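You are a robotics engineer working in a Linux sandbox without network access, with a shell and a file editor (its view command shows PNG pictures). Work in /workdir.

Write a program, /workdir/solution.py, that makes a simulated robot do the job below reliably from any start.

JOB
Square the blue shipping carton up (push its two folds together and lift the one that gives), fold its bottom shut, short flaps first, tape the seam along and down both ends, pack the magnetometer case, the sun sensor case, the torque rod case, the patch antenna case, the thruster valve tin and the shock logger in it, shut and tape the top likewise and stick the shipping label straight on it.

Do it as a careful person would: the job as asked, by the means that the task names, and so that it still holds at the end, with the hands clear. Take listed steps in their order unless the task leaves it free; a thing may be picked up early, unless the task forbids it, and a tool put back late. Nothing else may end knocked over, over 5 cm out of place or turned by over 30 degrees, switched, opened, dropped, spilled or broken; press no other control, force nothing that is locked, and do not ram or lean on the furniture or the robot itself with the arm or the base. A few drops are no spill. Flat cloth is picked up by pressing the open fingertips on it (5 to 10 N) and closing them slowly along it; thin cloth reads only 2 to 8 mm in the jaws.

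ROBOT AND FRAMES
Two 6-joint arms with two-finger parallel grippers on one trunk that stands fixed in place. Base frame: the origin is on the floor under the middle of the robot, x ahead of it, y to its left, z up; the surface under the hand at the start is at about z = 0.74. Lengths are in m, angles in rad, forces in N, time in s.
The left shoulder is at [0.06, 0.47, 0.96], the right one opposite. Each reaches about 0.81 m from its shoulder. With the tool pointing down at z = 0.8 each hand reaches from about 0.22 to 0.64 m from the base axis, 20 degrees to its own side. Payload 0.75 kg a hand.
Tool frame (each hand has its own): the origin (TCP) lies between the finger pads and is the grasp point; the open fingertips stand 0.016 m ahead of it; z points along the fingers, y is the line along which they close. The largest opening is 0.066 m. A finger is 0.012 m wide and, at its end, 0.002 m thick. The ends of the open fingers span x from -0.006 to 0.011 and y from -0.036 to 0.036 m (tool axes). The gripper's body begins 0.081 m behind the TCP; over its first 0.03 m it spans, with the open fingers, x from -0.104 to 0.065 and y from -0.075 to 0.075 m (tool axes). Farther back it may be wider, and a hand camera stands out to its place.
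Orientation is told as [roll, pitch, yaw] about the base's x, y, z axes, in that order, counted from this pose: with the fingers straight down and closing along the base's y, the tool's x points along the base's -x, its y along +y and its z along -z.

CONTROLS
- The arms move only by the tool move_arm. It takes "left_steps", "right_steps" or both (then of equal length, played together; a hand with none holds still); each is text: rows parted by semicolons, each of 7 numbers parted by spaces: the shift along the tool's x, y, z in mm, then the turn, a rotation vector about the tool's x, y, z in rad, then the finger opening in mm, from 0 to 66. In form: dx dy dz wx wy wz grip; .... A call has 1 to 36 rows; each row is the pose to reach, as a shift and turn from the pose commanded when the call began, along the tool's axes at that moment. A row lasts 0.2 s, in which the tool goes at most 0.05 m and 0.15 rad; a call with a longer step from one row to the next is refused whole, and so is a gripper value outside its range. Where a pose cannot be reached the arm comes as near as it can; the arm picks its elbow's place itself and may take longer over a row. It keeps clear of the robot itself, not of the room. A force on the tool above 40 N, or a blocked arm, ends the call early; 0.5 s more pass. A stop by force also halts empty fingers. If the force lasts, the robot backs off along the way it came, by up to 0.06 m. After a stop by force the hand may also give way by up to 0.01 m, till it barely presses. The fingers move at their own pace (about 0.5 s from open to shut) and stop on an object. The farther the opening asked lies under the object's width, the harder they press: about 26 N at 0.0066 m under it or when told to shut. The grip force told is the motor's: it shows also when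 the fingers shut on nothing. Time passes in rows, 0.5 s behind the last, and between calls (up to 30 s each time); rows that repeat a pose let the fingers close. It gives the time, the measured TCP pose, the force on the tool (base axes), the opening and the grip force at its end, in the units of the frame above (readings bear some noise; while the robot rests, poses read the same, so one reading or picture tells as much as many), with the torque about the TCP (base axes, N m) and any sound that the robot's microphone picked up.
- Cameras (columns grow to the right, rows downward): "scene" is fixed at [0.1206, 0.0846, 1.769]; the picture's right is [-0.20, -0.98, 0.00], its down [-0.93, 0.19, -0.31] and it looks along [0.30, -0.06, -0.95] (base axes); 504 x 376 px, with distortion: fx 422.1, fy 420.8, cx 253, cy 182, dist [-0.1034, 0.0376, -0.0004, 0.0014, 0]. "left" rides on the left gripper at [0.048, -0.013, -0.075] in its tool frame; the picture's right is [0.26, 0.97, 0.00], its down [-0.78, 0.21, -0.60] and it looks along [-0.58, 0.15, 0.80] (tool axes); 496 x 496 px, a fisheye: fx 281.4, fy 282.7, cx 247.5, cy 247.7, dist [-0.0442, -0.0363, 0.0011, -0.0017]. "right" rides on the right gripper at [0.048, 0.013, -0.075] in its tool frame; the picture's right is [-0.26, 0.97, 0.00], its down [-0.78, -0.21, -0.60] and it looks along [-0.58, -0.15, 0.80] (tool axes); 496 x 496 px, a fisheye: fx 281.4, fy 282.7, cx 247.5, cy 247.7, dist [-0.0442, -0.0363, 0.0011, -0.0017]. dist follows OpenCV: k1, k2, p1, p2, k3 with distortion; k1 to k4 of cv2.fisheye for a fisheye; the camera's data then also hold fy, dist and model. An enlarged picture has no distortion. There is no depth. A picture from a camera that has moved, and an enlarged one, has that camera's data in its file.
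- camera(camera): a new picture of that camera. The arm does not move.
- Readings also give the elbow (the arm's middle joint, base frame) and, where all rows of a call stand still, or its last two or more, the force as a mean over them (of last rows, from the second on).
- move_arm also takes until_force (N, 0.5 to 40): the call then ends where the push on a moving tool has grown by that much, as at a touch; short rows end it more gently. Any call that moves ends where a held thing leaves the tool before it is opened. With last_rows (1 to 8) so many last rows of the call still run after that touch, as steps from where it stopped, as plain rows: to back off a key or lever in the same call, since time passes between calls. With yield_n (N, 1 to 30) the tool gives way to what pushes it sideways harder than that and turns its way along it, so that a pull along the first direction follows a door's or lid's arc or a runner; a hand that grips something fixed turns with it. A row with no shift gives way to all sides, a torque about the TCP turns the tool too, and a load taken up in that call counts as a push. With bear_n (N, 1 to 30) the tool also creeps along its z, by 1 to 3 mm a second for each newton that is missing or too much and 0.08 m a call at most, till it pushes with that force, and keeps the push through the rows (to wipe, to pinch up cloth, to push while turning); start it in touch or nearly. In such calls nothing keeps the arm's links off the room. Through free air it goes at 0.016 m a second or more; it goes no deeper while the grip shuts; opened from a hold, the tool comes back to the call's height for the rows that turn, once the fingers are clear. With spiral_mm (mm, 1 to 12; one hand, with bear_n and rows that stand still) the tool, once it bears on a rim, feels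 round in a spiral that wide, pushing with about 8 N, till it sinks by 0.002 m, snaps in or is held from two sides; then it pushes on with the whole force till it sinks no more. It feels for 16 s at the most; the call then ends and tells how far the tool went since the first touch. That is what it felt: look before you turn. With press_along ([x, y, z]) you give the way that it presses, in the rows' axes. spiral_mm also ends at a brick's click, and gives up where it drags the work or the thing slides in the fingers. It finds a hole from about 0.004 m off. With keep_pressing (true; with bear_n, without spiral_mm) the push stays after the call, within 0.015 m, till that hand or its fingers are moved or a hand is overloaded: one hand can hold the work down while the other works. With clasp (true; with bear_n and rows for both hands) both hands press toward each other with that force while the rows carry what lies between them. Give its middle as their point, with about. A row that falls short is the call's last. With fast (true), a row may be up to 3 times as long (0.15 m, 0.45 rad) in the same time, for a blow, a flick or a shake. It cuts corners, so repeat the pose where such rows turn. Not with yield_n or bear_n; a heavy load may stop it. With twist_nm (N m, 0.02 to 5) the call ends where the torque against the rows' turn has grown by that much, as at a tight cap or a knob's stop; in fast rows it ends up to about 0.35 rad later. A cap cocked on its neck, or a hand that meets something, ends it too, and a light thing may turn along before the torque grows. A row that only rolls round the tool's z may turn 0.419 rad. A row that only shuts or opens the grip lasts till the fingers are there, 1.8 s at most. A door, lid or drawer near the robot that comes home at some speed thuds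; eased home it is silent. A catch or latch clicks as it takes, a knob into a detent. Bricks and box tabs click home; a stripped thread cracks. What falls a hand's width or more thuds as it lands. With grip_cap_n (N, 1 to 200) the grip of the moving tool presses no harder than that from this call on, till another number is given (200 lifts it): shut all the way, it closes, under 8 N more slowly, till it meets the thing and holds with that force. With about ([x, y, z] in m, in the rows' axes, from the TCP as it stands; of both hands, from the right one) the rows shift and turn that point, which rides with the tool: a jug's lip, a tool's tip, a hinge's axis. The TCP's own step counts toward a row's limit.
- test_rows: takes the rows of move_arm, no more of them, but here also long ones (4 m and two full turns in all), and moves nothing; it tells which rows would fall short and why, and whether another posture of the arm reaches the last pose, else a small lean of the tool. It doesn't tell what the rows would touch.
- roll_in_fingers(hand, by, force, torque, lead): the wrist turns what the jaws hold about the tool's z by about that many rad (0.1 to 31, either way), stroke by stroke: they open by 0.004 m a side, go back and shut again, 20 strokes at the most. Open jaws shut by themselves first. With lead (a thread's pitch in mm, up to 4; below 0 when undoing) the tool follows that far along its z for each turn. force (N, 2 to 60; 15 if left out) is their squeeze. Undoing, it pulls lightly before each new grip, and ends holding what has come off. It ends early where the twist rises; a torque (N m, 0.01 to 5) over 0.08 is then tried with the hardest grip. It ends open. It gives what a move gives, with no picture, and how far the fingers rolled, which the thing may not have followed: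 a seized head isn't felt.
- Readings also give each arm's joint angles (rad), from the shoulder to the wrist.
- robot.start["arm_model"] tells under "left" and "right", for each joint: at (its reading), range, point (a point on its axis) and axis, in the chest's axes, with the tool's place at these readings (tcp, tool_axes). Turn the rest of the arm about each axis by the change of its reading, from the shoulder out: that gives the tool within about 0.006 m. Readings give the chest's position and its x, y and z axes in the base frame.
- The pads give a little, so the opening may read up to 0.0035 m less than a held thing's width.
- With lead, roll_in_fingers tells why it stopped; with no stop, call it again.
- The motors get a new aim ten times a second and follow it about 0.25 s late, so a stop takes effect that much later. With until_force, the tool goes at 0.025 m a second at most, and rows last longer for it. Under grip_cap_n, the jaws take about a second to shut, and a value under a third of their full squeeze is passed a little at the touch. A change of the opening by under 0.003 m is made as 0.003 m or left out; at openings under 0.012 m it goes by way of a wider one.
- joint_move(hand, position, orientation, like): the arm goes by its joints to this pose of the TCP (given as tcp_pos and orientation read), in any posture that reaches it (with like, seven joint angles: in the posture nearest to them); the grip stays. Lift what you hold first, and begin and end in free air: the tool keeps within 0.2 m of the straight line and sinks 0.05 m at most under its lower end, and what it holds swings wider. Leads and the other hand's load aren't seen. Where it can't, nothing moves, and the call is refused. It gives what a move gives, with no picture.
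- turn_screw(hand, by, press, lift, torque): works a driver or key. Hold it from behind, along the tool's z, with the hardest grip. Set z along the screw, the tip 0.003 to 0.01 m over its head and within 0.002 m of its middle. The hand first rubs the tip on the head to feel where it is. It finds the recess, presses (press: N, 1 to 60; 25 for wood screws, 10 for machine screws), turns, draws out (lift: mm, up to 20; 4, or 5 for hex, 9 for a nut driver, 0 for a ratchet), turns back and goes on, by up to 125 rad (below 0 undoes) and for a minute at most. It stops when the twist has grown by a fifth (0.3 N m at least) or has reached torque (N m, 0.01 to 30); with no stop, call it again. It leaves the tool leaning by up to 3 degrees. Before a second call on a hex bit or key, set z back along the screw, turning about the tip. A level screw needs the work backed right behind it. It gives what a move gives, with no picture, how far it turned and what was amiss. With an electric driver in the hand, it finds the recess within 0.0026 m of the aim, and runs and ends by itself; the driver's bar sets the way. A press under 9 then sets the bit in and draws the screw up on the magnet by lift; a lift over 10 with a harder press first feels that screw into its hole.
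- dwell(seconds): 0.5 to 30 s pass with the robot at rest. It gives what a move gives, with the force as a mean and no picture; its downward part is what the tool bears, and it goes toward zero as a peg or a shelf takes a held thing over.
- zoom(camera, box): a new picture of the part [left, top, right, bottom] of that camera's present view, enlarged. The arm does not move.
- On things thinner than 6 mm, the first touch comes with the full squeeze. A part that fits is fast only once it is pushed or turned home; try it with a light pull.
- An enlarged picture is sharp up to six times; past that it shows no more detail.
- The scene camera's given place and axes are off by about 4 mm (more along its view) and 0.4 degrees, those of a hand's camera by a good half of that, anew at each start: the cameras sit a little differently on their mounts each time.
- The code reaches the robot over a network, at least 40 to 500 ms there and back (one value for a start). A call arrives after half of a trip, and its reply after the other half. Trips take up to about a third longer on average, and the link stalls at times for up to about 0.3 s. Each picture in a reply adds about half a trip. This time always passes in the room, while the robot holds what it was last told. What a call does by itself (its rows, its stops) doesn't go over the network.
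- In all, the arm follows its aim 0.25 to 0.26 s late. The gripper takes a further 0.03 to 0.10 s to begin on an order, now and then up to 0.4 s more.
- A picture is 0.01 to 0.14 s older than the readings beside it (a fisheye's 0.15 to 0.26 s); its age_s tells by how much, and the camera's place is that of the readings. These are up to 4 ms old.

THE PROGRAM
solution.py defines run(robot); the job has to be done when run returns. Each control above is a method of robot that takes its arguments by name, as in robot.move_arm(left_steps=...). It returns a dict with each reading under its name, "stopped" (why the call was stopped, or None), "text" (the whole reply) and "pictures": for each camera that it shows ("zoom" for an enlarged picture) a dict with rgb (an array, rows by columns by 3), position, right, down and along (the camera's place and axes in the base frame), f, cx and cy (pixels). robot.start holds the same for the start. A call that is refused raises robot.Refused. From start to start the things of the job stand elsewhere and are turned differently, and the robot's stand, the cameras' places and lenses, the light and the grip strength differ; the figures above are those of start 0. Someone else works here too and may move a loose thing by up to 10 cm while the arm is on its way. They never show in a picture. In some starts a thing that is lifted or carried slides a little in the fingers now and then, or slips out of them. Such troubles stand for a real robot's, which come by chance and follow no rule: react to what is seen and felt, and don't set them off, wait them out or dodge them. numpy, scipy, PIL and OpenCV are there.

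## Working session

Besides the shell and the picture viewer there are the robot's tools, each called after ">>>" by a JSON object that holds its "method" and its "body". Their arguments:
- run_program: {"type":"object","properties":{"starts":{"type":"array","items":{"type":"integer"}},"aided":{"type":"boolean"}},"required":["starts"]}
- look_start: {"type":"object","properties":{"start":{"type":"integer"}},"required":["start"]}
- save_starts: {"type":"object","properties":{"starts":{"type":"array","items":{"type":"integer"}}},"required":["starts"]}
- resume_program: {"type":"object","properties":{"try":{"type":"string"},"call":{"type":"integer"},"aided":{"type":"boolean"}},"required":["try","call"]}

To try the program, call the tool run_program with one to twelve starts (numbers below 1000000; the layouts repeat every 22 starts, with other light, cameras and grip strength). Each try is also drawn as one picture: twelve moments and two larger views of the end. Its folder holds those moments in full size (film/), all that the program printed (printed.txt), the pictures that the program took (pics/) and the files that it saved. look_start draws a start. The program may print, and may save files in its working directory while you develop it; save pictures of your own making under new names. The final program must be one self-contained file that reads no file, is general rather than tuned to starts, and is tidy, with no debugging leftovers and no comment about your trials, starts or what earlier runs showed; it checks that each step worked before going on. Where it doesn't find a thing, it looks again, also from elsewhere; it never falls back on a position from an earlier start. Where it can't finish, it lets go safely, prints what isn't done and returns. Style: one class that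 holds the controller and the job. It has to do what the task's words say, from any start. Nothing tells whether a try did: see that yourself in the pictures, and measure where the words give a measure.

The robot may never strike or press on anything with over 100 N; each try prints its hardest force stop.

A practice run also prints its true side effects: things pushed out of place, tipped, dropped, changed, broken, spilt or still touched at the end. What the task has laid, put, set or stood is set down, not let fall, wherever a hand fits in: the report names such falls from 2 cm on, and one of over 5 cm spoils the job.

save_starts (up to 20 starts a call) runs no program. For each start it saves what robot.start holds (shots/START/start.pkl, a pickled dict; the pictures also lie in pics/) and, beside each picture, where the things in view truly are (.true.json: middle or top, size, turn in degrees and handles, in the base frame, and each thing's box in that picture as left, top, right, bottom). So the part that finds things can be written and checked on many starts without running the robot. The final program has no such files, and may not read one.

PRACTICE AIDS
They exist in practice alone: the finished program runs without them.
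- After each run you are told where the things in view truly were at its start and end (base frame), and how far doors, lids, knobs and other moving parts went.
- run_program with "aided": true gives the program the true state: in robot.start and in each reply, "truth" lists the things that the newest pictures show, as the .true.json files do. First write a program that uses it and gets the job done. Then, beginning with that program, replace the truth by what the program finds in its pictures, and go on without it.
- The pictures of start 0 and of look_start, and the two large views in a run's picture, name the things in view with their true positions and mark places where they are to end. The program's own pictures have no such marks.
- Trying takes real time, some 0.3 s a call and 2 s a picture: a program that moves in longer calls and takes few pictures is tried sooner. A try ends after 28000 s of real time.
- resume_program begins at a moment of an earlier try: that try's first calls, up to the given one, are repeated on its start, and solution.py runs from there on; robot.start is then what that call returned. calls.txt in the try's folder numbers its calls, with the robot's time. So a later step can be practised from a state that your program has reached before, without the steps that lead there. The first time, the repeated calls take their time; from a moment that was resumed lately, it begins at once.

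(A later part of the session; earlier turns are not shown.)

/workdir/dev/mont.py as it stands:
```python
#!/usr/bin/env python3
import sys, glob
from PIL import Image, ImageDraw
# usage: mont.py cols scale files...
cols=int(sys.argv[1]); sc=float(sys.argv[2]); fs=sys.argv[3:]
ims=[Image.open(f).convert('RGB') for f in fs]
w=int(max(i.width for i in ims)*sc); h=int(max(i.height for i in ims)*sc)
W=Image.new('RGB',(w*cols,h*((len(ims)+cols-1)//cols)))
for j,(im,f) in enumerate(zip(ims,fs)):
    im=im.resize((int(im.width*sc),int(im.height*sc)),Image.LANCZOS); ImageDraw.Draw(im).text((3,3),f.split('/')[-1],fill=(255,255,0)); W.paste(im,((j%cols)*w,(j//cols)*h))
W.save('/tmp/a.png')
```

View /tmp/a.png

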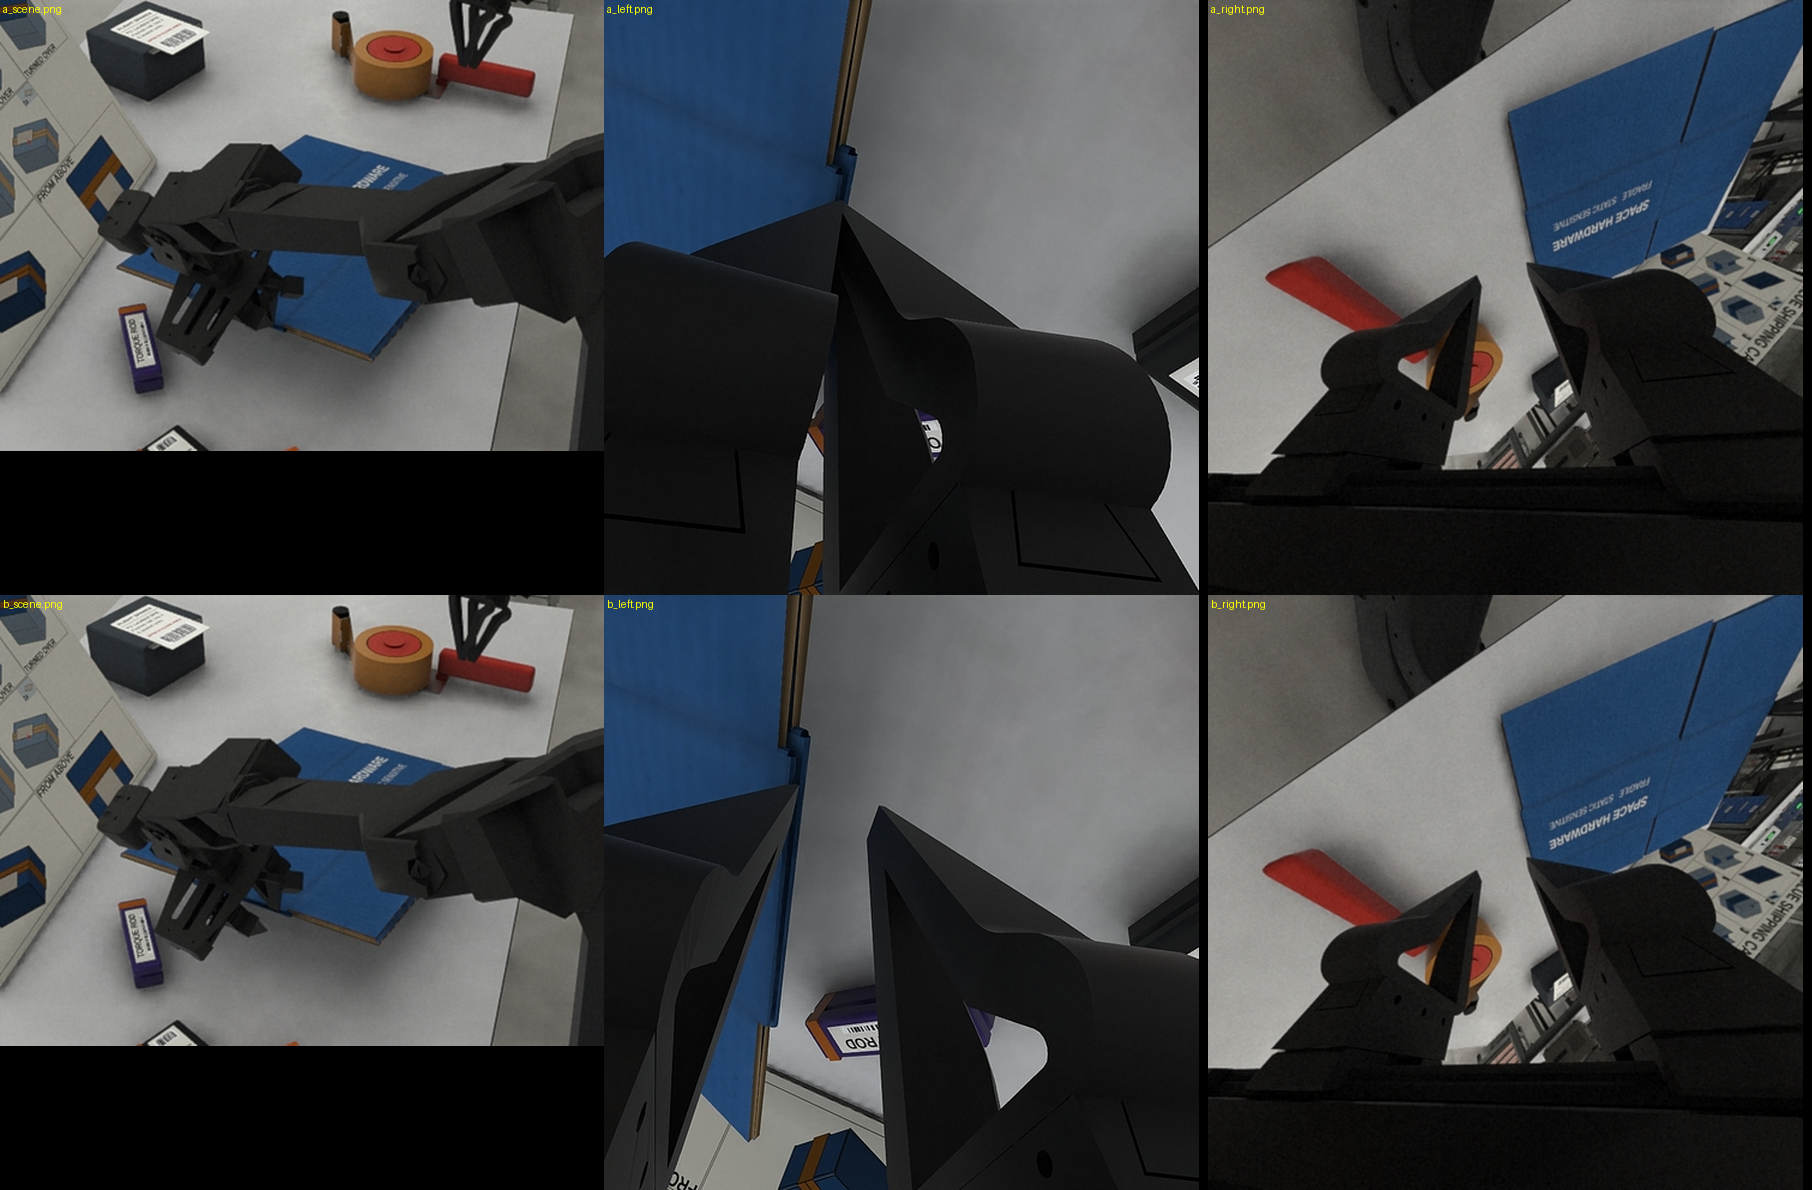

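View /workdir/runs/113_start20/film.png

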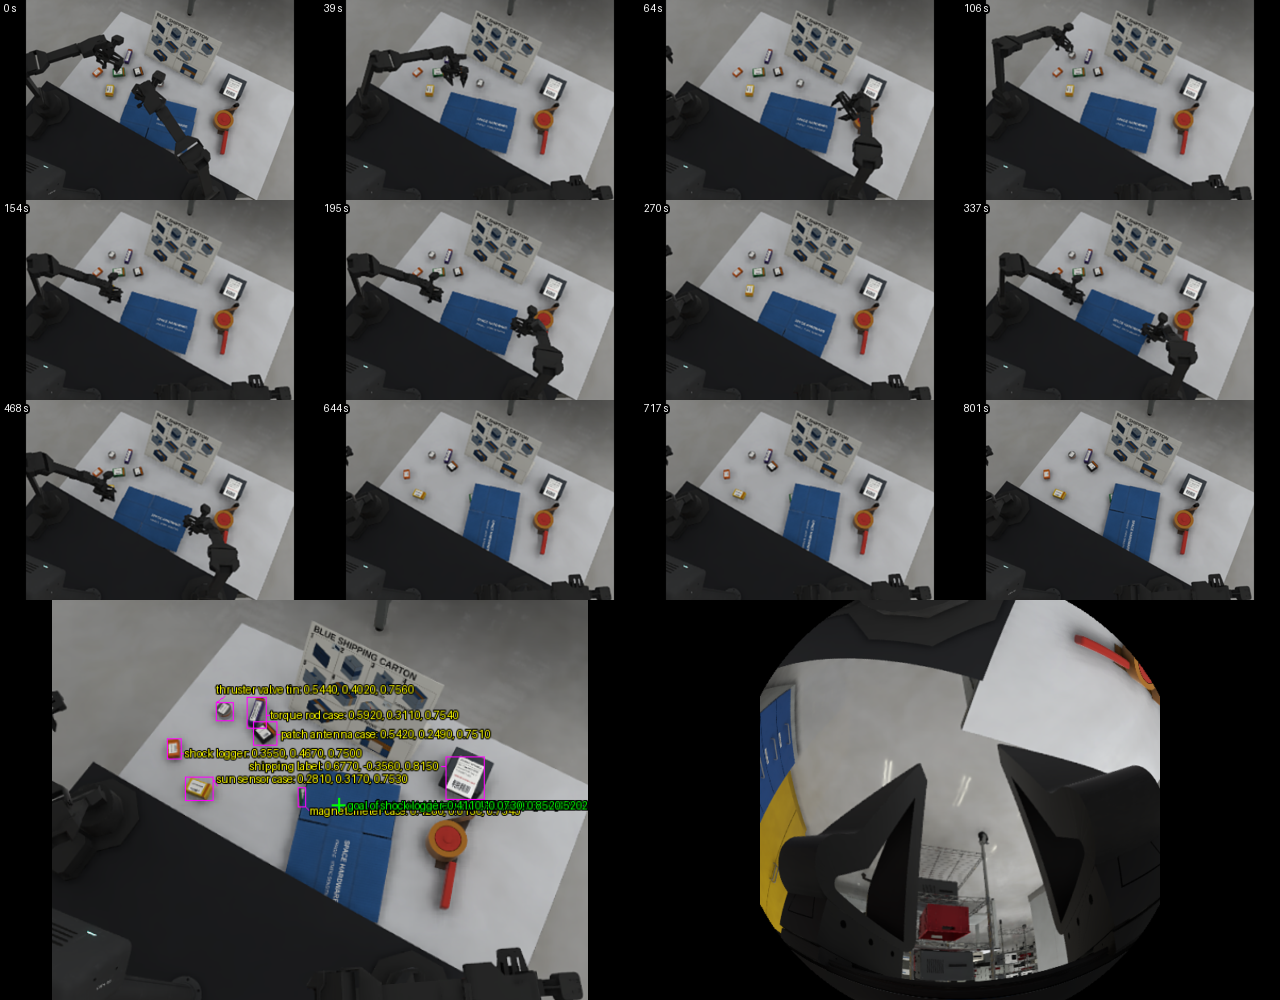

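```bash
cd /workdir/runs; sed -n '/== 3/,$p' 113_start20/log.txt | sed -n '91,400p' | grep -v "fit carton scene" | cut -c1-170 | head -70; for d in 11[123]_*; do echo -n "$(sed -n '/== 3/,/== 4/p' $d/log.txt | grep -c "reach the folds.*'r'") "; done
```

```text
  easiest reach the folds [-0.035, 28, 0, 0, 0.001, 0] {'l': (0.99, [-0.7, 0.3, 2.3, -1.0, 0.4, 0.0])}
  easiest reach the folds [0, 28, 0, 0, -0.002, 0] {'r': (0.99, [0.4, 0.2, 2.3, 0.8, 0.7, -0.4])}
  [143] fit carton left 0.97 [ 0.297 -0.059  0.747] 99.3 [ 2.  0. -0.  0.  0.] [ 1.3 -0.3 -0.  -3.4  1.  -0.1]
  [145] fit carton right 0.84 [ 0.296 -0.058  0.746] 98.5 [ 2. -0. -0.  1.  0.] [ 2.4  0.   0.  -5.7 -2.6  1.5]
[146] t=284 mv | l [0.299 0.163 0.746] e[ 1 -1  0] F[-2  3  3] g0.0/26 | r [ 0.323 -0.259  0.755] e[-3  0 -1] F[-2 -1  3] g36.0
[147] t=287 mv | l [0.301 0.161 0.741] e[ 2 -3  4] F[-7 10 14] g0.0/25 | r [ 0.326 -0.258  0.749] e[-1  0  5] F[-16 -13  28] g35.6
[148] t=290 mv | l [0.3   0.153 0.743] e[0 0 0] F[-2  3  2] g0.0/26 | r [ 0.326 -0.248  0.756] e[1 0 0] F[-3 -1  3] g36.0
[149] t=291 mv | l [0.303 0.133 0.759] e[ 0 -1  1] F[ 0  0 -3] g0.0/26 | r [ 0.321 -0.234  0.761] e[2 1 0] F[ 0  0 -2] g36.0
[150] t=295 mv | l [0.294 0.184 0.837] e[-1  1 -1] F[ 3 -4 -3] g0.0/25 | r [ 0.33  -0.283  0.842] e[1 0 1] F[ 0  1 -4] g36.0
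  easiest reach the folds [-0.035, 28, 0, 0, 0, 0] {'l': (0.99, [-0.7, 0.3, 2.3, -1.0, 0.4, 0.1])}
  easiest reach the folds [0, 28, 0, 0, 0, 0] {'r': (0.99, [0.4, 0.2, 2.3, 0.8, 0.7, -0.4])}
  [166] fit carton left 0.97 [ 0.296 -0.046  0.746] 98.6 [ 2.  0. -0.  1.  0.] [ 1.3 -0.3 -0.1 -3.4  1.  -0. ]
  [168] fit carton right 0.83 [ 0.295 -0.046  0.746] 98.1 [ 2. -0. -0.  1. -0.] [ 2.4 -0.   0.1 -5.7 -2.6  1.4]
[169] t=323 mv | l [0.299 0.175 0.746] e[0 0 0] F[-2  3  3] g0.0/26 | r [ 0.32  -0.247  0.757] e[-4 -1 -1] F[-1 -1  2] g36.0
[170] t=326 mv | l [0.301 0.174 0.741] e[ 2 -2  5] F[-9 13 20] g0.0/26 | r [ 0.324 -0.246  0.75 ] e[0 1 4] F[-12 -10  20] g35.8
[171] t=328 mv | l [0.3   0.166 0.742] e[1 0 0] F[-2  3  3] g0.0/26 | r [ 0.324 -0.236  0.758] e[2 0 0] F[-3 -2  1] g36.0
[172] t=330 mv | l [0.304 0.159 0.747] e[ 1 13 -9] F[ 0 19  0] g0.0/25 | r [ 0.321 -0.233  0.759] e[  4 -11  -4] F[  0 -19  -3] g38.6/9
[173] t=334 mv | l [0.304 0.159 0.75 ] e[ 2  8 -3] F[-3 14 17] g0.0/26 | r [ 0.316 -0.228  0.81 ] e[  3 -18 -16] F[  5 -19 -20] g39.8/12
[174] t=337 mv | l [0.304 0.158 0.75 ] e[ 2  4 -1] F[-2  9  0] g0.0/26 | r [ 0.318 -0.234  0.757] e[-1 -7 -3] F[-1 -7  3] g37.0/3
[175] t=340 mv | l [0.296 0.209 0.828] e[-1  1 -2] F[ 3 -3 -3] g0.0/26 | r [ 0.326 -0.283  0.837] e[1 0 0] F[ 0  1 -4] g36.0
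  easiest reach the folds [0, 28, 0, 0, -0.001, 0] {'l': (0.96, [-0.7, 0.2, 2.4, -1.2, 0.3, 0.3])}
  easiest reach the folds [0, 28, 0, 0, -0.002, 0] {'r': (0.99, [0.5, 0.3, 2.1, 0.8, 0.7, -0.3])}
  [182] fit carton left 0.74 [ 0.316 -0.017  0.747] 99.7 [ 2. -1.  0.  0.  0.] [ 1.3 -0.3 -0.1 -3.4  0.9 -0. ]
  [184] fit carton right 1.05 [ 0.316 -0.015  0.747] 99.8 [ 2. -1.  0.  1. -0.] [ 2.2 -0.   0.2 -5.6 -2.7  1.7]
[185] t=363 mv | l [0.278 0.199 0.745] e[-1 -1  0] F[-2  2  3] g0.0/25 | r [ 0.348 -0.215  0.755] e[-2 -1 -1] F[-1 -1  2] g36.0
[186] t=366 mv | l [0.281 0.198 0.74 ] e[ 2 -3  5] F[-12  18  26] g0.0/26 | r [ 0.351 -0.213  0.749] e[0 2 5] F[-12 -10  18] g35.8
[187] t=368 mv | l [0.281 0.193 0.741] e[1 2 0] F[-6 10 11] g0.0/26 | r [ 0.351 -0.204  0.757] e[2 0 1] F[-3 -2  2] g36.0
[188] t=370 mv | l [0.284 0.185 0.745] e[ -3  15 -10] F[-3 20 -2] g0.0/26 | r [ 0.35  -0.202  0.758] e[  8 -14  -4] F[  1 -20  -4] g38.8/9
[189] t=373 mv | l [0.283 0.188 0.744] e[-2 12 -8] F[-1 12  6] g0.0/25 | r [ 0.35  -0.194  0.819] e[ 12 -17  -6] F[  5 -18  -5] g38.6/8
[190] t=375 mv | l [0.285 0.185 0.745] e[ 1  7 -4] F[-2 12  2] g0.0/26 | r [ 0.348 -0.203  0.757] e[ 3 -9 -2] F[  1 -11   9] g37.2/4
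[191] t=379 mv | l [0.275 0.235 0.824] e[-2  1 -1] F[ 3 -3 -2] g0.0/26 | r [ 0.358 -0.252  0.838] e[1 0 1] F[-1  1 -3] g36.0
  easiest reach the folds [0, 28, 0, 0, 0.001, 0] {'l': (0.97, [-0.7, 0.2, 2.4, -1.2, 0.4, 0.2])}
  easiest reach the folds [0, 28, 0, 0, 0.002, 0] {'r': (0.99, [0.5, 0.3, 2.2, 0.8, 0.7, -0.3])}
  [198] fit carton left 0.72 [ 0.315 -0.02   0.798] 98.8 [ 3. -0.  0.  0.  0.] [ 1.3 -0.4 -0.1 -3.5  1.  -0.1]
  [200] fit carton right 0.98 [ 0.316 -0.017  0.798] 99.2 [ 2. -0.  0.  1. -0.] [ 2.2 -0.1  0.2 -5.6 -2.8  1.7]
[201] t=401 mv | l [0.281 0.198 0.746] e[0 0 0] F[-4  2  3] g0.0/26 | r [ 0.348 -0.218  0.759] e[ 0 -1 -1] F[1 0 3] g36.0
[202] t=404 mv | l [0.282 0.198 0.741] e[ 1 -1  3] F[-8 13 20] g0.0/26 | r [ 0.349 -0.218  0.75 ] e[ 1 -1  2] F[-11  -9  16] g36.0
[203] t=406 mv | l [0.284 0.189 0.743] e[1 0 0] F[-2  3  3] g0.0/26 | r [ 0.347 -0.206  0.76 ] e[1 1 0] F[-3 -1  2] g36.0
[204] t=408 mv | l [0.285 0.184 0.745] e[ -2  15 -11] F[-3 20  0] g0.0/26 | r [ 0.348 -0.203  0.762] e[  8 -13  -4] F[  2 -20  -3] g38.8/9
[205] t=411 mv | l [0.283 0.178 0.751] e[-3  4 -3] F[-1  0  1] g0.0/25 | r [ 0.336 -0.179  0.828] e[0 1 0] F[ 0 -1 -4] g36.0
[206] t=414 mv | l [0.287 0.174 0.752] e[ 2 -3  1] F[ 2  0 -2] g0.0/26 | r [ 0.342 -0.198  0.763] e[ 0 -1  0] F[2 0 2] g36.0
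[207] t=417 mv | l [0.278 0.224 0.831] e[-2  1 -2] F[ 3 -2 -2] g0.0/25 | r [ 0.351 -0.247  0.844] e[1 1 0] F[ 0  1 -3] g36.0
  easiest reach the folds [0, 28, 0, 0, -0.001, 0] {'l': (0.98, [-0.7, 0.2, 2.4, -1.1, 0.3, 0.2])}
  easiest reach the folds [0, 28, 0, 0, 0.002, 0] {'r': (0.99, [0.4, 0.3, 2.2, 0.8, 0.7, -0.3])}
  [214] fit carton left 0.83 [ 0.317 -0.033  0.747] 98.7 [ 2. -0.  0.  0.  0.] [ 1.3 -0.4 -0.1 -3.5  1.  -0.1]
  [216] fit carton right 1.00 [ 0.318 -0.031  0.747] 99.0 [ 2. -0. -0.  0.  0.] [ 2.2 -0.1  0.3 -5.5 -2.8  1.7]
[217] t=439 mv | l [0.284 0.185 0.744] e[0 0 0] F[-3  2  3] g0.0/26 | r [ 0.348 -0.231  0.759] e[-2  0  0] F[-1  0  2] g36.0
[218] t=442 mv | l [0.287 0.183 0.741] e[ 3 -3  6] F[-10  18  26] g0.0/26 | r [ 0.352 -0.23   0.75 ] e[2 1 2] F[-8 -6  9] g36.0
[219] t=444 STOP stopped in row 7 (left hand): the force on the tool passed its limit at 44 N (the readings are from  | l [0.285 0.183 0.741] e[0 8 0] F[0 0 1] g0.0/26 | 
[221] t=446 mv | l [0.286 0.182 0.742] e[ 1 -1  0] F[ 2 -1 -1] g0.0/26 | r [ 0.351 -0.223  0.76 ] e[-1 -1  0] F[-1  0 -1] g36.0
[222] t=448 mv | l [0.291 0.154 0.756] e[ 1 -1  1] F[ 0  0 -2] g0.0/26 | r [ 0.342 -0.203  0.766] e[1 1 1] F[ 0  0 -4] g36.0
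[223] t=451 mv | l [0.282 0.204 0.835] e[-1  0 -1] F[ 2 -3 -3] g0.0/26 | r [ 0.351 -0.252  0.847] e[1 0 1] F[ 0  1 -4] g36.0
  easiest reach the folds [0, 28, 0, 0, 0.001, 0] {'l': (0.97, [-0.7, 0.2, 2.4, -1.1, 0.4, 0.2])}
  easiest reach the folds [0, 28, 0, 0, -0.002, 0] {'r': (0.99, [0.4, 0.3, 2.2, 0.8, 0.7, -0.3])}
  [230] fit carton left 0.81 [ 0.317 -0.026  0.746] 98.4 [ 2. -0.  0.  0.  0.] [ 1.3 -0.4 -0.  -3.5  0.9 -0.1]
  [232] fit carton right 1.04 [ 0.317 -0.025  0.746] 98.4 [ 2. -0. -0.  1. -0.] [ 2.2 -0.1  0.3 -5.5 -2.8  1.7]
[233] t=474 mv | l [0.285 0.192 0.747] e[0 0 0] F[-2  2  2] g0.0/26 | r [ 0.344 -0.225  0.756] e[-2 -1 -1] F[-2 -2  2] g36.0
[234] t=477 mv | l [0.286 0.19  0.741] e[ 1 -2  3] F[-8 13 18] g0.0/26 | r [ 0.349 -0.224  0.749] e[2 1 5] F[-11 -11  19] g36.0
[235] t=479 mv | l [0.288 0.181 0.744] e[ 1 -1  0] F[-3  4  3] g0.0/25 | r [ 0.347 -0.214  0.757] e[2 0 1] F[-2 -3  2] g36.0
[236] t=481 mv | l [0.29  0.176 0.746] e[  0  14 -11] F[-2 19 -2] g0.0/26 | r [ 0.347 -0.213  0.757] e[  8 -14  -4] F[  1 -18  -4] g38.6/8
[237] t=484 mv | l [0.29  0.179 0.745] e[ 0 12 -9] F[ 0 13  1] g0.0/25 | r [ 0.347 -0.204  0.822] e[ 12 -16  -3] F[  4 -18  -3] g38.4/8
[238] t=486 mv | l [0.291 0.176 0.747] e[ 1  6 -5] F[-1 10  0] g0.0/26 | r [ 0.343 -0.214  0.757] e[ 2 -9 -3] F[ 0 -9  4] g37.4/4
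[239] t=490 mv | l [0.282 0.225 0.826] e[-1  0  0] F[ 2 -3 -3] g0.0/26 | r [ 0.352 -0.262  0.837] e[1 1 1] F[ 0  1 -3] g36.0
Mishap: the carton doesn't stay square.
  easiest reach the folds [0, 28, 0, 0, 0, 0] {'l': (0.91, [-0.7, 0.2, 2.4, -1.1, 0.4, 0.2])}
  easiest reach the folds [0, 28, 0, 0, 0, 0] {'r': (0.99, [0.5, 0.3, 2.2, 0.8, 0.7, -0.3])}
  [248] fit carton left 0.80 [ 0.315 -0.029  0.747] 97.3 [ 2. -0.  0.  0.  0.] [ 1.2 -0.5 -0.  -3.5  0.9 -0.1]
  [250] fit carton right 1.00 [ 0.315 -0.027  0.747] 97.6 [ 2. -0.  0.  1.  0.] [ 2.2 -0.1  0.3 -5.5 -2.9  1.7]
[251] t=515 mv | l [0.287 0.189 0.746] e[ 0 -1  0] F[-2  2  3] g0.0/26 | r [ 0.341 -0.229  0.758] e[-1 -1  0] F[0 0 2] g36.0
[252] t=518 mv | l [0.289 0.186 0.741] e[ 2 -3  4] F[-8 12 20] g0.0/26 | r [ 0.342 -0.228  0.75 ] e[0 0 4] F[-15 -13  19] g36.0
2 2 2 2 2 2 2 2 2 2 2 2 2 2 3 2 2 2 3 2 2 2 2 2 2 3 2 7 7 2 2 2 2 2 12 1 
```

```bash
cd /workdir/runs; for d in 113_start101 113_start102; do echo "--- $d"; sed -n '/== 3/,/== 4/p' $d/log.txt | grep -v "fit carton [lr]" | awk '/fit carton scene/{last=$0;next} {if(last)print last; last=""; print}' | cut -c1-150 | sed 's/ mv | / /; s/  easiest reach the folds//' | head -64; done; grep -h checkpoint 113_start{20,21,101,102}/log.txt | grep "s2 "
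```

```text
--- 113_start101
== 3 square the carton up
  [119] fit carton scene 1.00 [ 0.421 -0.234  0.747] 90.1 [1. 0. 0. 0. 0.] 
  easiest take the patch antenna case ['T', 0.055, -36] {'r': (0.63, [0.5, 0.8, 1.3, 0.6, 0.7, -1.1])}
  easiest take the thruster valve tin ['T', 0.048, 0] {'l': (0.92, [-0.5, 0.8, 1.0, 0.0, 1.3, 0.6])}
  easiest take the shock logger ['T', 0.036, 0] {'l': (0.68, [-0.5, 0.6, 1.5, 0.0, 1.1, -1.4])}
 [0, 28, 0, 0, 0, 0] {'l': (0.95, [-0.8, 0.8, 1.2, -0.5, 0.8, -0.5])}
 [0.035, 28, 0, 0, 0, 0] {'r': (0.99, [-0.2, 0.3, 2.2, 0.6, 0.9, -0.7])}
[126] t=294 l [ 0.423 -0.018  0.749] e[ 2 -4  4] F[-2  1  1] g0.0/26 | r [ 0.384 -0.434  0.757] e[-3  1 -1] F[-4  0  2] g35.5
[127] t=297 l [ 0.424 -0.018  0.741] e[ 2 -4  5] F[-2  4  3] g0.0/26 | r [ 0.388 -0.435  0.75 ] e[1 1 4] F[-13  -1  17] g34.8
[128] t=299 l [ 0.424 -0.026  0.746] e[ 2 -1  3] F[-5  6  2] g0.0/26 | r [ 0.388 -0.426  0.757] e[0 0 0] F[ 4 -2 -4] g35.5
[129] t=302 l [ 0.409 -0.051  0.762] e[0 0 1] F[ 1  0 -2] g0.0/26 | r [ 0.379 -0.409  0.758] e[-2 -1  0] F[ 0 -1  2] g35.6
[130] t=305 l [ 0.41  -0.001  0.841] e[ 1  0 -1] F[ 6 -7 -2] g0.0/26 | r [ 0.38  -0.458  0.838] e[1 1 0] F[ 0  0 -4] g35.5
  [133] fit carton scene 0.99 [ 0.421 -0.222  0.746] 87.3 [ 2.  0.  0. -0.  0.] 
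 [0, 28, 0, 0, -0.001, 0] {'l': (0.91, [-0.8, 0.8, 1.2, -0.5, 0.8, -0.4])}
 [0.035, 28, 0, 0, -0.002, 0] {'r': (0.99, [-0.2, 0.3, 2.2, 0.7, 0.8, -0.6])}
[140] t=334 l [ 0.433 -0.006  0.747] e[ 0 -3  2] F[-4  5  2] g0.0/26 | r [ 0.375 -0.421  0.755] e[-3  1 -1] F[-2  0  2] g35.5
[141] t=337 l [ 0.434 -0.007  0.741] e[ 1 -3  6] F[-6  7  5] g0.0/26 | r [ 0.379 -0.422  0.749] e[1 1 4] F[-14  -2  24] g34.4
[142] t=340 l [ 0.434 -0.015  0.744] e[ 1 -2  3] F[-6  8  2] g0.0/26 | r [ 0.377 -0.413  0.756] e[-1 -1 -1] F[ 5 -1 -3] g35.5
[143] t=342 l [ 0.438 -0.021  0.749] e[ 22  21 -10] F[10 13 -1] g0.0/26 | r [ 0.373 -0.41   0.755] e[  1 -14  -3] F[ -2 -19   2] g38.0/8
[144] t=346 l [ 0.433 -0.016  0.744] e[ 12  19 -10] F[ 0 12  0] g0.0/25 | r [ 0.377 -0.392  0.823] e[ 4 -9  0] F[ -2 -11  -2] g36.8/4
[145] t=354 l [ 0.43  -0.015  0.749] e[ 4  9 -8] F[ 6 -2 -4] g0.0/26 | r [ 0.384 -0.284  0.917] e[ 4 -1  6] F[-4 -5  8] g35.3
[146] t=356 l [ 0.434 -0.017  0.745] e[3 0 1] F[-5  6  1] g0.0/26 | r [ 0.379 -0.365  0.869] e[-1 -1  1] F[ 1 -2  3] g35.7
[147] t=360 l [0.436 0.034 0.823] e[ 0  0 -1] F[ 6 -4 -3] g0.0/26 | r [ 0.378 -0.414  0.95 ] e[2 0 1] F[ 1  1 -4] g35.5
  [150] fit carton scene 1.00 [ 0.42  -0.218  0.779] 86.8 [22.  0. -0. -0. -0.] 
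 [0.035, 28, 0, 0.04, 0, 1] {'l': (0.99, [-0.8, 0.8, 1.4, -0.5, 0.7, -0.4])}
 [0, 28, 0, 0.04, 0, 1] {'r': (0.99, [-0.1, 0.2, 2.1, 0.6, 1.0, -0.4])}
[157] t=387 l [ 0.4   -0.003  0.744] e[ 2 -2  2] F[-4  4  2] g0.0/26 | r [ 0.409 -0.41   0.799] e[-1  0  1] F[1 0 2] g35.5
[158] t=389 l [ 0.396 -0.023  0.751] e[4 1 1] F[-5  8  4] g0.0/26 | r [ 0.409 -0.394  0.796] e[ 1 -4 -1] F[ 2 -3  2] g36.2/2
[159] t=395 l [ 0.4   -0.052  0.757] e[11  9 -1] F[ 3 10  5] g0.0/26 | r [ 0.417 -0.291  0.906] e[12 -2 17] F[-4 -5 18] g38.3/9
[160] t=399 l [ 0.403 -0.002  0.835] e[ 0  1 -2] F[ 5 -5 -3] g0.0/26 | r [ 0.418 -0.289  0.906] e[12  0 17] F[-2 -3 18] g38.5/10
[162] t=413 l [0.149 0.611 1.042] e[-2  0 -1] F[2 2 1] g0.0/26 | r [ 0.426 -0.181  0.859] e[11  3 22] F[-6 -8 21] g36.4
[163] t=416 l [0.148 0.611 1.042] e[-2  0 -1] F[1 2 0] g0.0/26 | r [ 0.412 -0.268  0.9  ] e[1 2 6] F[6 3 4] g36.9
[164] t=418 l [0.148 0.61  1.042] e[-2 -1 -1] F[1 2 1] g0.0/25 | r [ 0.415 -0.294  0.906] e[-1  3  0] F[4 2 0] g36.5
[165] t=420 l [0.148 0.61  1.042] e[-2 -1 -1] F[1 2 0] g0.0/26 | r [ 0.413 -0.343  0.987] e[1 1 1] F[ 0  1 -3] g36.3
  [167] fit carton scene 0.97 [ 0.423 -0.191  0.828] 87.1 [91. -0. -0.  0. -0.] 
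 truth None 
checkpoint s3 call 167
== 4 stand it bottom up
--- 113_start102
== 3 square the carton up
  [47] fit carton scene 0.99 [ 0.371 -0.039  0.747] 104.7 [ 2.  0.  0. -0.  0.] 
  easiest take the magnetometer case ['T', 0.05, -45] {'l': (0.64, [-0.4, 0.8, 1.3, -1.0, 0.8, 1.4])}
  easiest take the sun sensor case ['T', 0.045, 0] {'l': (0.99, [-0.6, 0.3, 1.9, 0.0, 0.9, -1.1])}
  easiest take the torque rod case ['T', 0.028, 0] {'l': (0.98, [-0.3, 0.4, 1.7, 0.0, 1.0, -2.2])}
  easiest take the patch antenna case ['T', 0.052, -12] {'l': (0.68, [-0.5, 0.8, 1.1, -0.1, 1.0, -0.5])}
  easiest take the thruster valve tin ['T', 0.048, 0] {'l': (0.98, [-0.2, 0.7, 1.2, 0.1, 1.0, -1.8])}
  easiest take the shock logger ['T', 0.036, 0] {'l': (1.0, [-0.3, 0.2, 2.2, 0.0, 0.8, -0.1])}
 [0, 28, 0, 0, 0, 0] {'l': (0.99, [-0.7, 0.3, 2.3, -1.0, 0.3, -0.0])}
 [0.035, 20, -45, 0, 0, 0] {'r': (0.74, [0.5, 0.3, 2.1, 0.4, 0.5, 0.7])}
[54] t=85 l [0.315 0.17  0.745] e[ 0 -1  0] F[-2  3  2] g0.0/24 | r [ 0.4   -0.246  0.755] e[-2  0 -1] F[1 0 2] g36.1
[55] t=88 l [0.316 0.169 0.742] e[ 1 -2  5] F[-14  20  25] g0.0/24 | r [ 0.399 -0.247  0.746] e[-3 -1  3] F[-11 -10  19] g37.2/4
[56] t=90 l [0.318 0.163 0.741] e[ 1  2 -1] F[-4  6  5] g0.0/24 | r [ 0.401 -0.239  0.756] e[ 2 -2  0] F[-3 -5  4] g36.4
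[57] t=92 l [0.324 0.16  0.745] e[  1  19 -13] F[-4 28 -1] g0.0/25 | r [ 0.401 -0.239  0.756] e[ 10 -22  -3] F[  2 -28  -2] g39.8/12
[58] t=95 l [0.323 0.162 0.743] e[  1  16 -11] F[-1 15 -1] g0.0/24 | r [ 0.397 -0.223  0.823] e[ 12 -16   1] F[  3 -18   2] g38.1/6
[59] t=102 l [0.319 0.159 0.752] e[-1  6 -6] F[0 3 1] g0.0/24 | r [ 0.355 -0.111  0.919] e[ 6 -1  9] F[-2 -5  7] g36.1
[60] t=106 l [0.319 0.16  0.742] e[ 1  1 -2] F[-4  7  6] g0.0/24 | r [ 0.391 -0.195  0.871] e[ 5 -6  3] F[ 2 -6  8] g36.7
[61] t=109 l [0.306 0.208 0.821] e[ 0  0 -1] F[ 2 -4 -3] g0.0/24 | r [ 0.404 -0.242  0.951] e[1 1 0] F[ 0  1 -4] g36.4
  [64] fit carton scene 0.99 [ 0.369 -0.034  0.779] 104.2 [24.  0.  0. -0.  0.] 
 [0, 28, 0, 0.081, 0, 1] {'l': (0.99, [-0.7, 0.3, 2.3, -1.0, 0.3, -0.0])}
 [0, 28, 0, 0.081, 0, 1] {'r': (0.99, [0.4, 0.4, 1.8, 0.6, 1.0, -0.2])}
[71] t=131 l [0.317 0.172 0.743] e[1 0 1] F[-1  3  2] g0.0/23 | r [ 0.416 -0.22   0.802] e[0 0 0] F[0 0 2] g36.4
[72] t=133 l [0.321 0.16  0.744] e[-1  6 -5] F[-6 13  2] g0.0/24 | r [ 0.414 -0.209  0.803] e[ 8 -8  2] F[ -3 -11   5] g37.2/4
[73] t=139 l [0.339 0.083 0.75 ] e[-1  9 -9] F[-1  4  0] g0.0/24 | r [ 0.393 -0.144  0.908] e[10  4 25] F[-2 -6 19] g38.9/11
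[74] t=143 l [0.326 0.132 0.829] e[-1  0 -1] F[ 3 -3 -3] g0.0/24 | r [ 0.393 -0.142  0.907] e[ 9  6 24] F[-3 -4 19] g37.8/8
[76] t=155 l [0.151 0.611 1.046] e[0 0 3] F[ 0  1 -1] g0.0/24 | r [ 0.374 -0.04   0.859] e[11  5 28] F[ -4 -10  19] g38.1/6
[77] t=158 l [0.151 0.612 1.046] e[0 0 3] F[ 0  1 -1] g0.0/24 | r [ 0.385 -0.122  0.898] e[0 6 7] F[4 4 2] g37.0
[78] t=160 l [0.151 0.612 1.046] e[0 0 3] F[0 1 0] g0.0/24 | r [ 0.397 -0.151  0.906] e[0 1 1] F[ 6  3 -1] g36.4
[79] t=162 l [0.151 0.612 1.047] e[1 1 4] F[0 1 0] g0.0/24 | r [ 0.411 -0.199  0.987] e[1 1 1] F[ 0  0 -4] g36.4
  [81] fit carton scene 0.98 [ 0.373 -0.061  0.828] 104.9 [90.  0. -0.  0.  0.] 
 truth None 
checkpoint s3 call 81
== 4 stand it bottom up
checkpoint s2 call 65
checkpoint s2 call 84
checkpoint s2 call 118
checkpoint s2 call 46
```

```bash
cd /workdir/runs; for d in 113_start103 113_start104; do echo "--- $d"; sed -n '/== 3/,/== 4/p' $d/log.txt | grep -v "fit carton [lr]\|easiest take" | awk '/fit carton scene/{last=$0;next} {if(last)print last; last=""; print}' | grep -v "g0.0/2. | r .* F\[ *-\?[0-4]  *-\?[0-4]  *-\?[0-4]\] g3[56]\..$" | cut -c1-130 | sed 's/ mv | / /; s/  easiest reach the folds//; s/g0.0\/2. //; s/ t=[0-9]*//' | head -44; done; grep -h checkpoint 113_start{103,104}/log.txt | grep "s2 "
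```

```text
--- 113_start103
== 3 square the carton up
  [46] fit carton scene 0.98 [ 0.403 -0.064  0.747] 87.8 [ 3.  0. -0.  0.  0.] 
 [-0.035, 28, -45, 0, 0, 0] {'l': (0.54, [-0.5, 0.8, 1.3, -0.5, 1.3, 0.5])}
 [0.035, 28, 0, 0, 0, 0] {'r': (0.99, [0.3, 0.2, 2.2, 0.8, 0.6, -0.3])}
[54] l [0.448 0.15  0.739] e[ 3 -2  3] F[-4  2  2] | r [ 0.361 -0.266  0.75 ] e[-1  0  4] F[-15 -12  25] g35.8
  [60] fit carton scene 1.00 [ 0.413 -0.061  0.747] 83.9 [3. 0. 0. 0. 0.] 
 [-0.035, 28, 0, 0, -0.001, 0] {'l': (0.99, [-0.5, 0.7, 1.5, -0.6, 0.9, 0.0])}
 [0.035, 28, 0, 0, -0.002, 0] {'r': (0.99, [0.4, 0.2, 2.3, 0.9, 0.6, -0.2])}
[68] l [0.471 0.151 0.739] e[ 2 -2  4] F[-5  4  4] | r [ 0.358 -0.258  0.75 ] e[1 1 5] F[-16 -13  27] g36.2
[70] l [0.472 0.138 0.747] e[15 23 -4] F[ 5 18  0] | r [ 0.36  -0.246  0.759] e[  1 -13  -6] F[ -5 -17  -2] g38
[71] l [0.468 0.14  0.744] e[ 9 18 -5] F[7 8 1] | r [ 0.358 -0.229  0.824] e[ 1 -7 -2] F[ -2 -10  -2] g37.1/4
[72] l [0.467 0.142 0.749] e[ 3 10 -5] F[2 3 0] | r [ 0.371 -0.12   0.919] e[ 5  1 10] F[-3 -6  9] g35.7
  [77] fit carton scene 0.98 [ 0.414 -0.053  0.779] 83.1 [23.  0. -0. -0.  0.] 
 [-0.035, 28, 0, 0.065, 0, 1] {'l': (0.99, [-0.5, 0.7, 1.5, -0.6, 0.9, 0.0])}
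 [0, 28, 0, 0.065, 0, 1] {'r': (0.99, [0.4, 0.2, 2.1, 0.7, 0.7, 0.0])}
[85] l [0.473 0.135 0.749] e[7 4 3] F[-4  7  4] | r [ 0.392 -0.229  0.799] e[ 3 -3 -1] F[-5 -8  4] g36.6/2
[86] l [0.471 0.084 0.757] e[13 15  2] F[ 3 12  6] | r [ 0.399 -0.151  0.906] e[10  2 24] F[-5 -8 19] g39.4/11
[87] l [0.476 0.135 0.835] e[-2  1 -2] F[ 3 -2 -2] | r [ 0.399 -0.151  0.907] e[10  3 24] F[-2 -7 20] g39.4/11
[90] l [0.149 0.61  1.042] e[-1 -1 -1] F[1 2 0] | r [ 0.418 -0.041  0.86 ] e[11  7 32] F[-4 -9 20] g36.5
[91] l [0.149 0.61  1.042] e[-1 -1 -1] F[1 1 0] | r [ 0.396 -0.128  0.899] e[-1  5  9] F[3 5 4] g36.6/2
[92] l [0.149 0.61  1.042] e[-1 -1 -1] F[1 2 0] | r [ 0.398 -0.156  0.906] e[-2  2  1] F[5 4 1] g36.2
  [95] fit carton scene 0.76 [ 0.416 -0.048  0.828] 81.7 [85. -0.  0.  0.  1.] 
 [-0.035, 28, 0, 0.04, 0, 1] {'l': (0.99, [-0.6, 0.8, 1.3, -0.9, 0.9, 0.1])}
 [0, 28, 0, 0.04, 0, 1] {'r': (0.99, [0.4, 0.0, 1.9, 0.6, 0.9, 0.3])}
  [107] fit carton scene 0.85 [ 0.412 -0.071  0.829] 81.7 [85. -0. -0. -0.  1.] 
 [0, 28, 0, 0.04, 0, 1] {'l': (0.99, [-0.7, 0.7, 1.5, -0.9, 0.8, 0.1])}
 [0, 28, 0, 0.04, 0, 1] {'r': (0.99, [0.4, 0.0, 2.0, 0.6, 1.0, 0.2])}
[121] l [0.149 0.609 1.04 ] e[-2 -2 -3] F[2 1 1] | r [ 0.386 -0.196  0.891] e[-1  0 -1] F[ 5  2 -2] g36.2
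  [125] fit carton scene 0.98 [ 0.399 -0.144  0.817] 83.4 [33.  0. -0.  0.  0.] 
 [0, 28, 0, 0.04, 0, 1] {'l': (0.99, [-0.7, 0.7, 1.5, -0.6, 0.8, -0.2])}
 [0, 28, 0, 0.04, 0, 1] {'r': (0.99, [0.1, 0.0, 2.2, 0.6, 0.9, -0.2])}
[133] l [0.424 0.044 0.749] e[6 4 2] F[-5 10  4] | r [ 0.382 -0.317  0.825] e[ 3 -4  1] F[-6 -8  4] g36.8/3
[134] l [0.419 0.01  0.755] e[ 7  8 -2] F[2 7 2] | r [ 0.391 -0.222  0.908] e[12  3 21] F[-2 -4 19] g39.2/10
[135] l [0.424 0.06  0.833] e[-1  0 -2] F[ 6 -3 -4] | r [ 0.391 -0.221  0.908] e[12  4 21] F[-2 -4 19] g39.2/10
[138] l [0.148 0.61  1.043] e[-2 -1  0] F[ 1  1 -1] | r [ 0.408 -0.113  0.861] e[12  6 28] F[ -6 -10  22] g36.6
[139] l [0.148 0.61  1.043] e[-3 -2  0] F[0 2 0] | r [ 0.387 -0.201  0.899] e[0 4 6] F[3 5 2] g36.8/2
[140] l [0.148 0.609 1.043] e[-3 -2  0] F[0 1 1] | r [ 0.389 -0.228  0.907] e[-1  2  1] F[5 3 0] g36.5
  [143] fit carton scene 0.71 [ 0.402 -0.12   0.829] 83.6 [85. -0.  0.  0.  0.] 
 [0, 28, 0, 0.04, 0, 1] {'l': (0.99, [-0.8, 0.8, 1.4, -0.9, 0.7, -0.0])}
 [0, 28, 0, 0.04, 0, 1] {'r': (0.99, [0.2, -0.1, 2.0, 0.6, 1.0, 0.0])}
[150] l [0.416 0.027 0.754] e[ 2 -1  2] F[-3  2  2] | r [ 0.38  -0.274  0.907] e[ 0  4 10] F[-4 -1 16] g37.1/3
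[151] l [0.412 0.01  0.758] e[1 0 3] F[-3  6  2] | r [ 0.382 -0.257  0.908] e[ 3  6 12] F[-9 -3 14] g37.1/3
[152] l [ 0.408 -0.012  0.755] e[ 4  6 -2] F[1 5 3] | r [ 0.384 -0.242  0.907] e[11  2 18] F[ 0 -4 16] g37.3/4
[153] l [0.413 0.038 0.833] e[-1  0 -2] F[ 4 -4 -3] | r [ 0.384 -0.24   0.907] e[11  4 18] F[ 2 -1 17] g37.4/5
--- 113_start104
== 3 square the carton up
  [88] fit carton scene 0.99 [ 0.43  -0.182  0.746] 97.3 [ 3.  0.  0. -0.  0.] 
 [0, 28, 0, 0, 0, 0] {'l': (0.99, [-0.8, 0.6, 1.6, -0.5, 0.6, -0.5])}
 [0, 28, 0, 0, 0, 0] {'r': (0.99, [-0.0, 0.5, 1.8, 0.6, 1.0, -0.5])}
[96] l [0.406 0.031 0.742] e[ 2 -4  5] F[-3  6  4] | r [ 0.457 -0.383  0.753] e[-1  0  7] F[-18  -5  22] g34.8
[97] l [0.407 0.023 0.745] e[ 2 -1  2] F[-5  4  2] | r [ 0.456 -0.373  0.758] e[-1  0  0] F[ 5 -1 -4] g36.0
[98] l [0.411 0.021 0.748] e[ 10  20 -14] F[-3 22 -2] | r [ 0.452 -0.372  0.757] e[  4 -22  -2] F[  2 -20   1] 
[99] l [0.407 0.022 0.745] e[  5  16 -12] F[-3 13  1] | r [ 0.454 -0.355  0.826] e[  8 -15   3] F[  1 -12   0] 
  [105] fit carton scene 0.99 [ 0.43  -0.178  0.779] 97.3 [24.  0. -0. -0.  0.] 
 [0, 28, 0, 0.04, 0, 1] {'l': (0.99, [-0.8, 0.7, 1.6, -0.5, 0.6, -0.5])}
 [0, 28, 0, 0.04, 0, 1] {'r': (0.99, [0.0, 0.4, 1.8, 0.6, 1.1, -0.4])}
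[114] l [ 0.414 -0.015  0.758] e[ 8 10 -1] F[-1 11  7] | r [ 0.439 -0.251  0.907] e[13 -2 22] F[-2 -6 19] g39.8
[115] l [0.406 0.036 0.835] e[-1  2 -2] F[ 5 -4 -3] | r [ 0.439 -0.249  0.908] e[13  1 22] F[-1 -4 20] g39.4/12
[117] l [0.15  0.612 1.043] e[-1  1  0] F[2 2 1] | r [ 0.428 -0.143  0.86 ] e[12  2 25] F[-6 -8 21] g37.7/4
[119] l [0.149 0.612 1.043] e[-1  0  0] F[1 1 1] | r [ 0.439 -0.257  0.908] e[1 0 3] F[6 2 1] g36.4
  [122] fit carton scene 0.81 [ 0.429 -0.152  0.828] 97.3 [84. -0.  1. -0.  1.] 
 [0, 28, 0, 0.04, 0, 1] {'l': (0.99, [-0.8, 0.8, 1.4, -0.8, 0.5, -0.3])}
 [0, 28, 0, 0.04, 0, 1] {'r': (0.99, [0.1, 0.2, 1.7, 0.6, 1.3, -0.2])}
  [134] fit carton scene 0.82 [ 0.431 -0.184  0.828] 97.6 [85. -0.  1.  0. -0.] 
 [0.035, 28, 0, 0.04, 0, 1] {'l': (0.9, [-0.9, 0.8, 1.3, -0.7, 0.5, -0.5])}
 [0, 28, 0, 0.04, 0, 1] {'r': (0.99, [0.0, 0.2, 1.7, 0.6, 1.3, -0.3])}
  [152] fit carton scene 0.16 [ 0.285 -0.272  0.828] 99.5 [85. -0.  1.  0. -0.] 
 [0.035, 28, 0, 0.0, 0, 1] {'l': (0.89, [-1.0, 0.8, 1.3, -0.7, 0.5, -0.6])}
 [0, 28, 0, 0.0, 0, 1] {'r': (0.99, [0.0, 0.3, 1.6, 0.6, 1.4, -0.3])}
  [213] fit carton scene 1.00 [ 0.444 -0.266  0.817] 101.1 [28.  0. -0.  0.  0.] 
 [0.035, 28, 0, 0.0, 0, 1] {'l': (0.93, [-1.0, 0.8, 1.2, -0.3, 0.6, -1.0])}
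 [0, 28, 0, 0.0, 0, 1] {'r': (0.99, [-0.2, 0.5, 1.6, 0.5, 1.3, -0.6])}
[221] l [ 0.372 -0.084  0.754] e[2 2 3] F[-6 10  3] | r [ 0.475 -0.433  0.81 ] e[ 0 -3  1] F[ 7 -3 -2] g36.6
[222] l [ 0.373 -0.079  0.755] e[ 3  6 -5] F[4 0 0] | r [ 0.449 -0.295  0.908] e[ 9  4 21] F[ 5 -1 28] g40.3/16
[223] l [ 0.363 -0.027  0.832] e[-1  2 -3] F[ 3 -4 -4] | r [ 0.449 -0.294  0.908] e[ 9  5 21] F[ 4  0 28] g40.5
[225] l [0.149 0.613 1.042] e[-1  2 -1] F[2 2 1] | r [ 0.434 -0.194  0.861] e[12  2 24] F[-6 -8 21] g35.9
[226] l [0.149 0.613 1.042] e[-2  1 -1] F[2 2 1] | r [ 0.441 -0.275  0.901] e[-1  6  8] F[-3  2  4] g36.2/3
  [230] fit carton scene 0.84 [ 0.435 -0.199  0.828] 101.1 [83.  0.  1.  0.  1.] 
 [0, 28, 0, 0.0, 0, 1] {'l': (0.99, [-0.9, 0.8, 1.4, -0.7, 0.5, -0.5])}
 [0, 28, 0, 0.0, 0, 1] {'r': (0.99, [0.1, 0.3, 1.6, 0.6, 1.4, -0.3])}
  [237] fit carton scene 0.63 [ 0.436 -0.2    0.828] 101.2 [83.  0.  2.  0.  2.] 
[238] l [ 0.409 -0.059  0.756] e[ 1 -2  4] F[-3  4  2] | r [ 0.462 -0.33   0.91 ] e[1 1 4] F[ 0 -1  9] g36.0
[239] l [ 0.411 -0.072  0.759] e[2 1 2] F[-8 12  5] | r [ 0.459 -0.314  0.908] e[3 2 8] F[ 1 -3 15] g36.2/3
[243] l [0.15  0.61  1.042] e[-1 -1 -1] F[2 3 1] | r [ 0.438 -0.192  0.861] e[12  3 24] F[-7 -9 22] g35.9
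[244] l [0.15  0.609 1.042] e[-1 -2 -1] F[0 2 1] | r [ 0.444 -0.275  0.9  ] e[-1  5  7] F[0 3 2] g36.2/2
[245] l [0.15  0.609 1.042] e[-1 -2 -1] F[1 2 0] | r [ 0.456 -0.305  0.908] e[0 2 3] F[-6  0  2] g35.9
  [248] fit carton scene 0.84 [ 0.435 -0.209  0.828] 100.5 [95.  0.  1.  1.  1.] 
 truth None 
checkpoint s3 call 248
checkpoint s2 call 45
checkpoint s2 call 87
```

```bash
cd /workdir/runs; python3 /workdir/dev/mont.py 3 1.1 113_start103/f0095_carton.png 113_start103/f0107_carton.png 113_start103/f0143_carton.png 113_start104/f0122_carton.png 113_start104/f0152_carton.png 113_start104/f0248_carton.png; sed -n '/== 3/,/== 4/p' 113_start103/log.txt | grep "\[95\]"; sed -n '/== 3/,/== 4/p' 113_start104/log.txt | grep "\[122\]\|\[1[23][0-9]\] t"  | cut -c1-150
```

```text
  [95] fit carton scene 0.76 [ 0.416 -0.048  0.828] 81.7 [85. -0.  0.  0.  1.] 
  [95] fit carton scene 0.60 [ 0.414 -0.057  0.817] 82.0 [79. -0.  1. -1.  0.] 
  [95] fit carton scene 0.58 [ 0.413 -0.067  0.798] 82.5 [73. -0.  1. -1.  0.] 
  [95] fit carton scene 0.37 [ 0.404 -0.119  0.773] 82.1 [19. -0.  0. -0.  0.] 
  [95] fit carton scene 0.36 [ 0.403 -0.122  0.746] 81.8 [2. 0. 0. 0. 0.] 
  [95] fit carton scene 0.76 [ 0.416 -0.048  0.828] 81.7 [85. -0.  0.  0.  1.] 
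[120] t=236 mv | l [0.149 0.611 1.043] e[-1  0  0] F[2 1 0] g0.0/25 | r [ 0.447 -0.307  0.989] e[1 0 1] F[ 0  0 -4] g36.4
  [122] fit carton scene 0.81 [ 0.429 -0.152  0.828] 97.3 [84. -0.  1. -0.  1.] 
```

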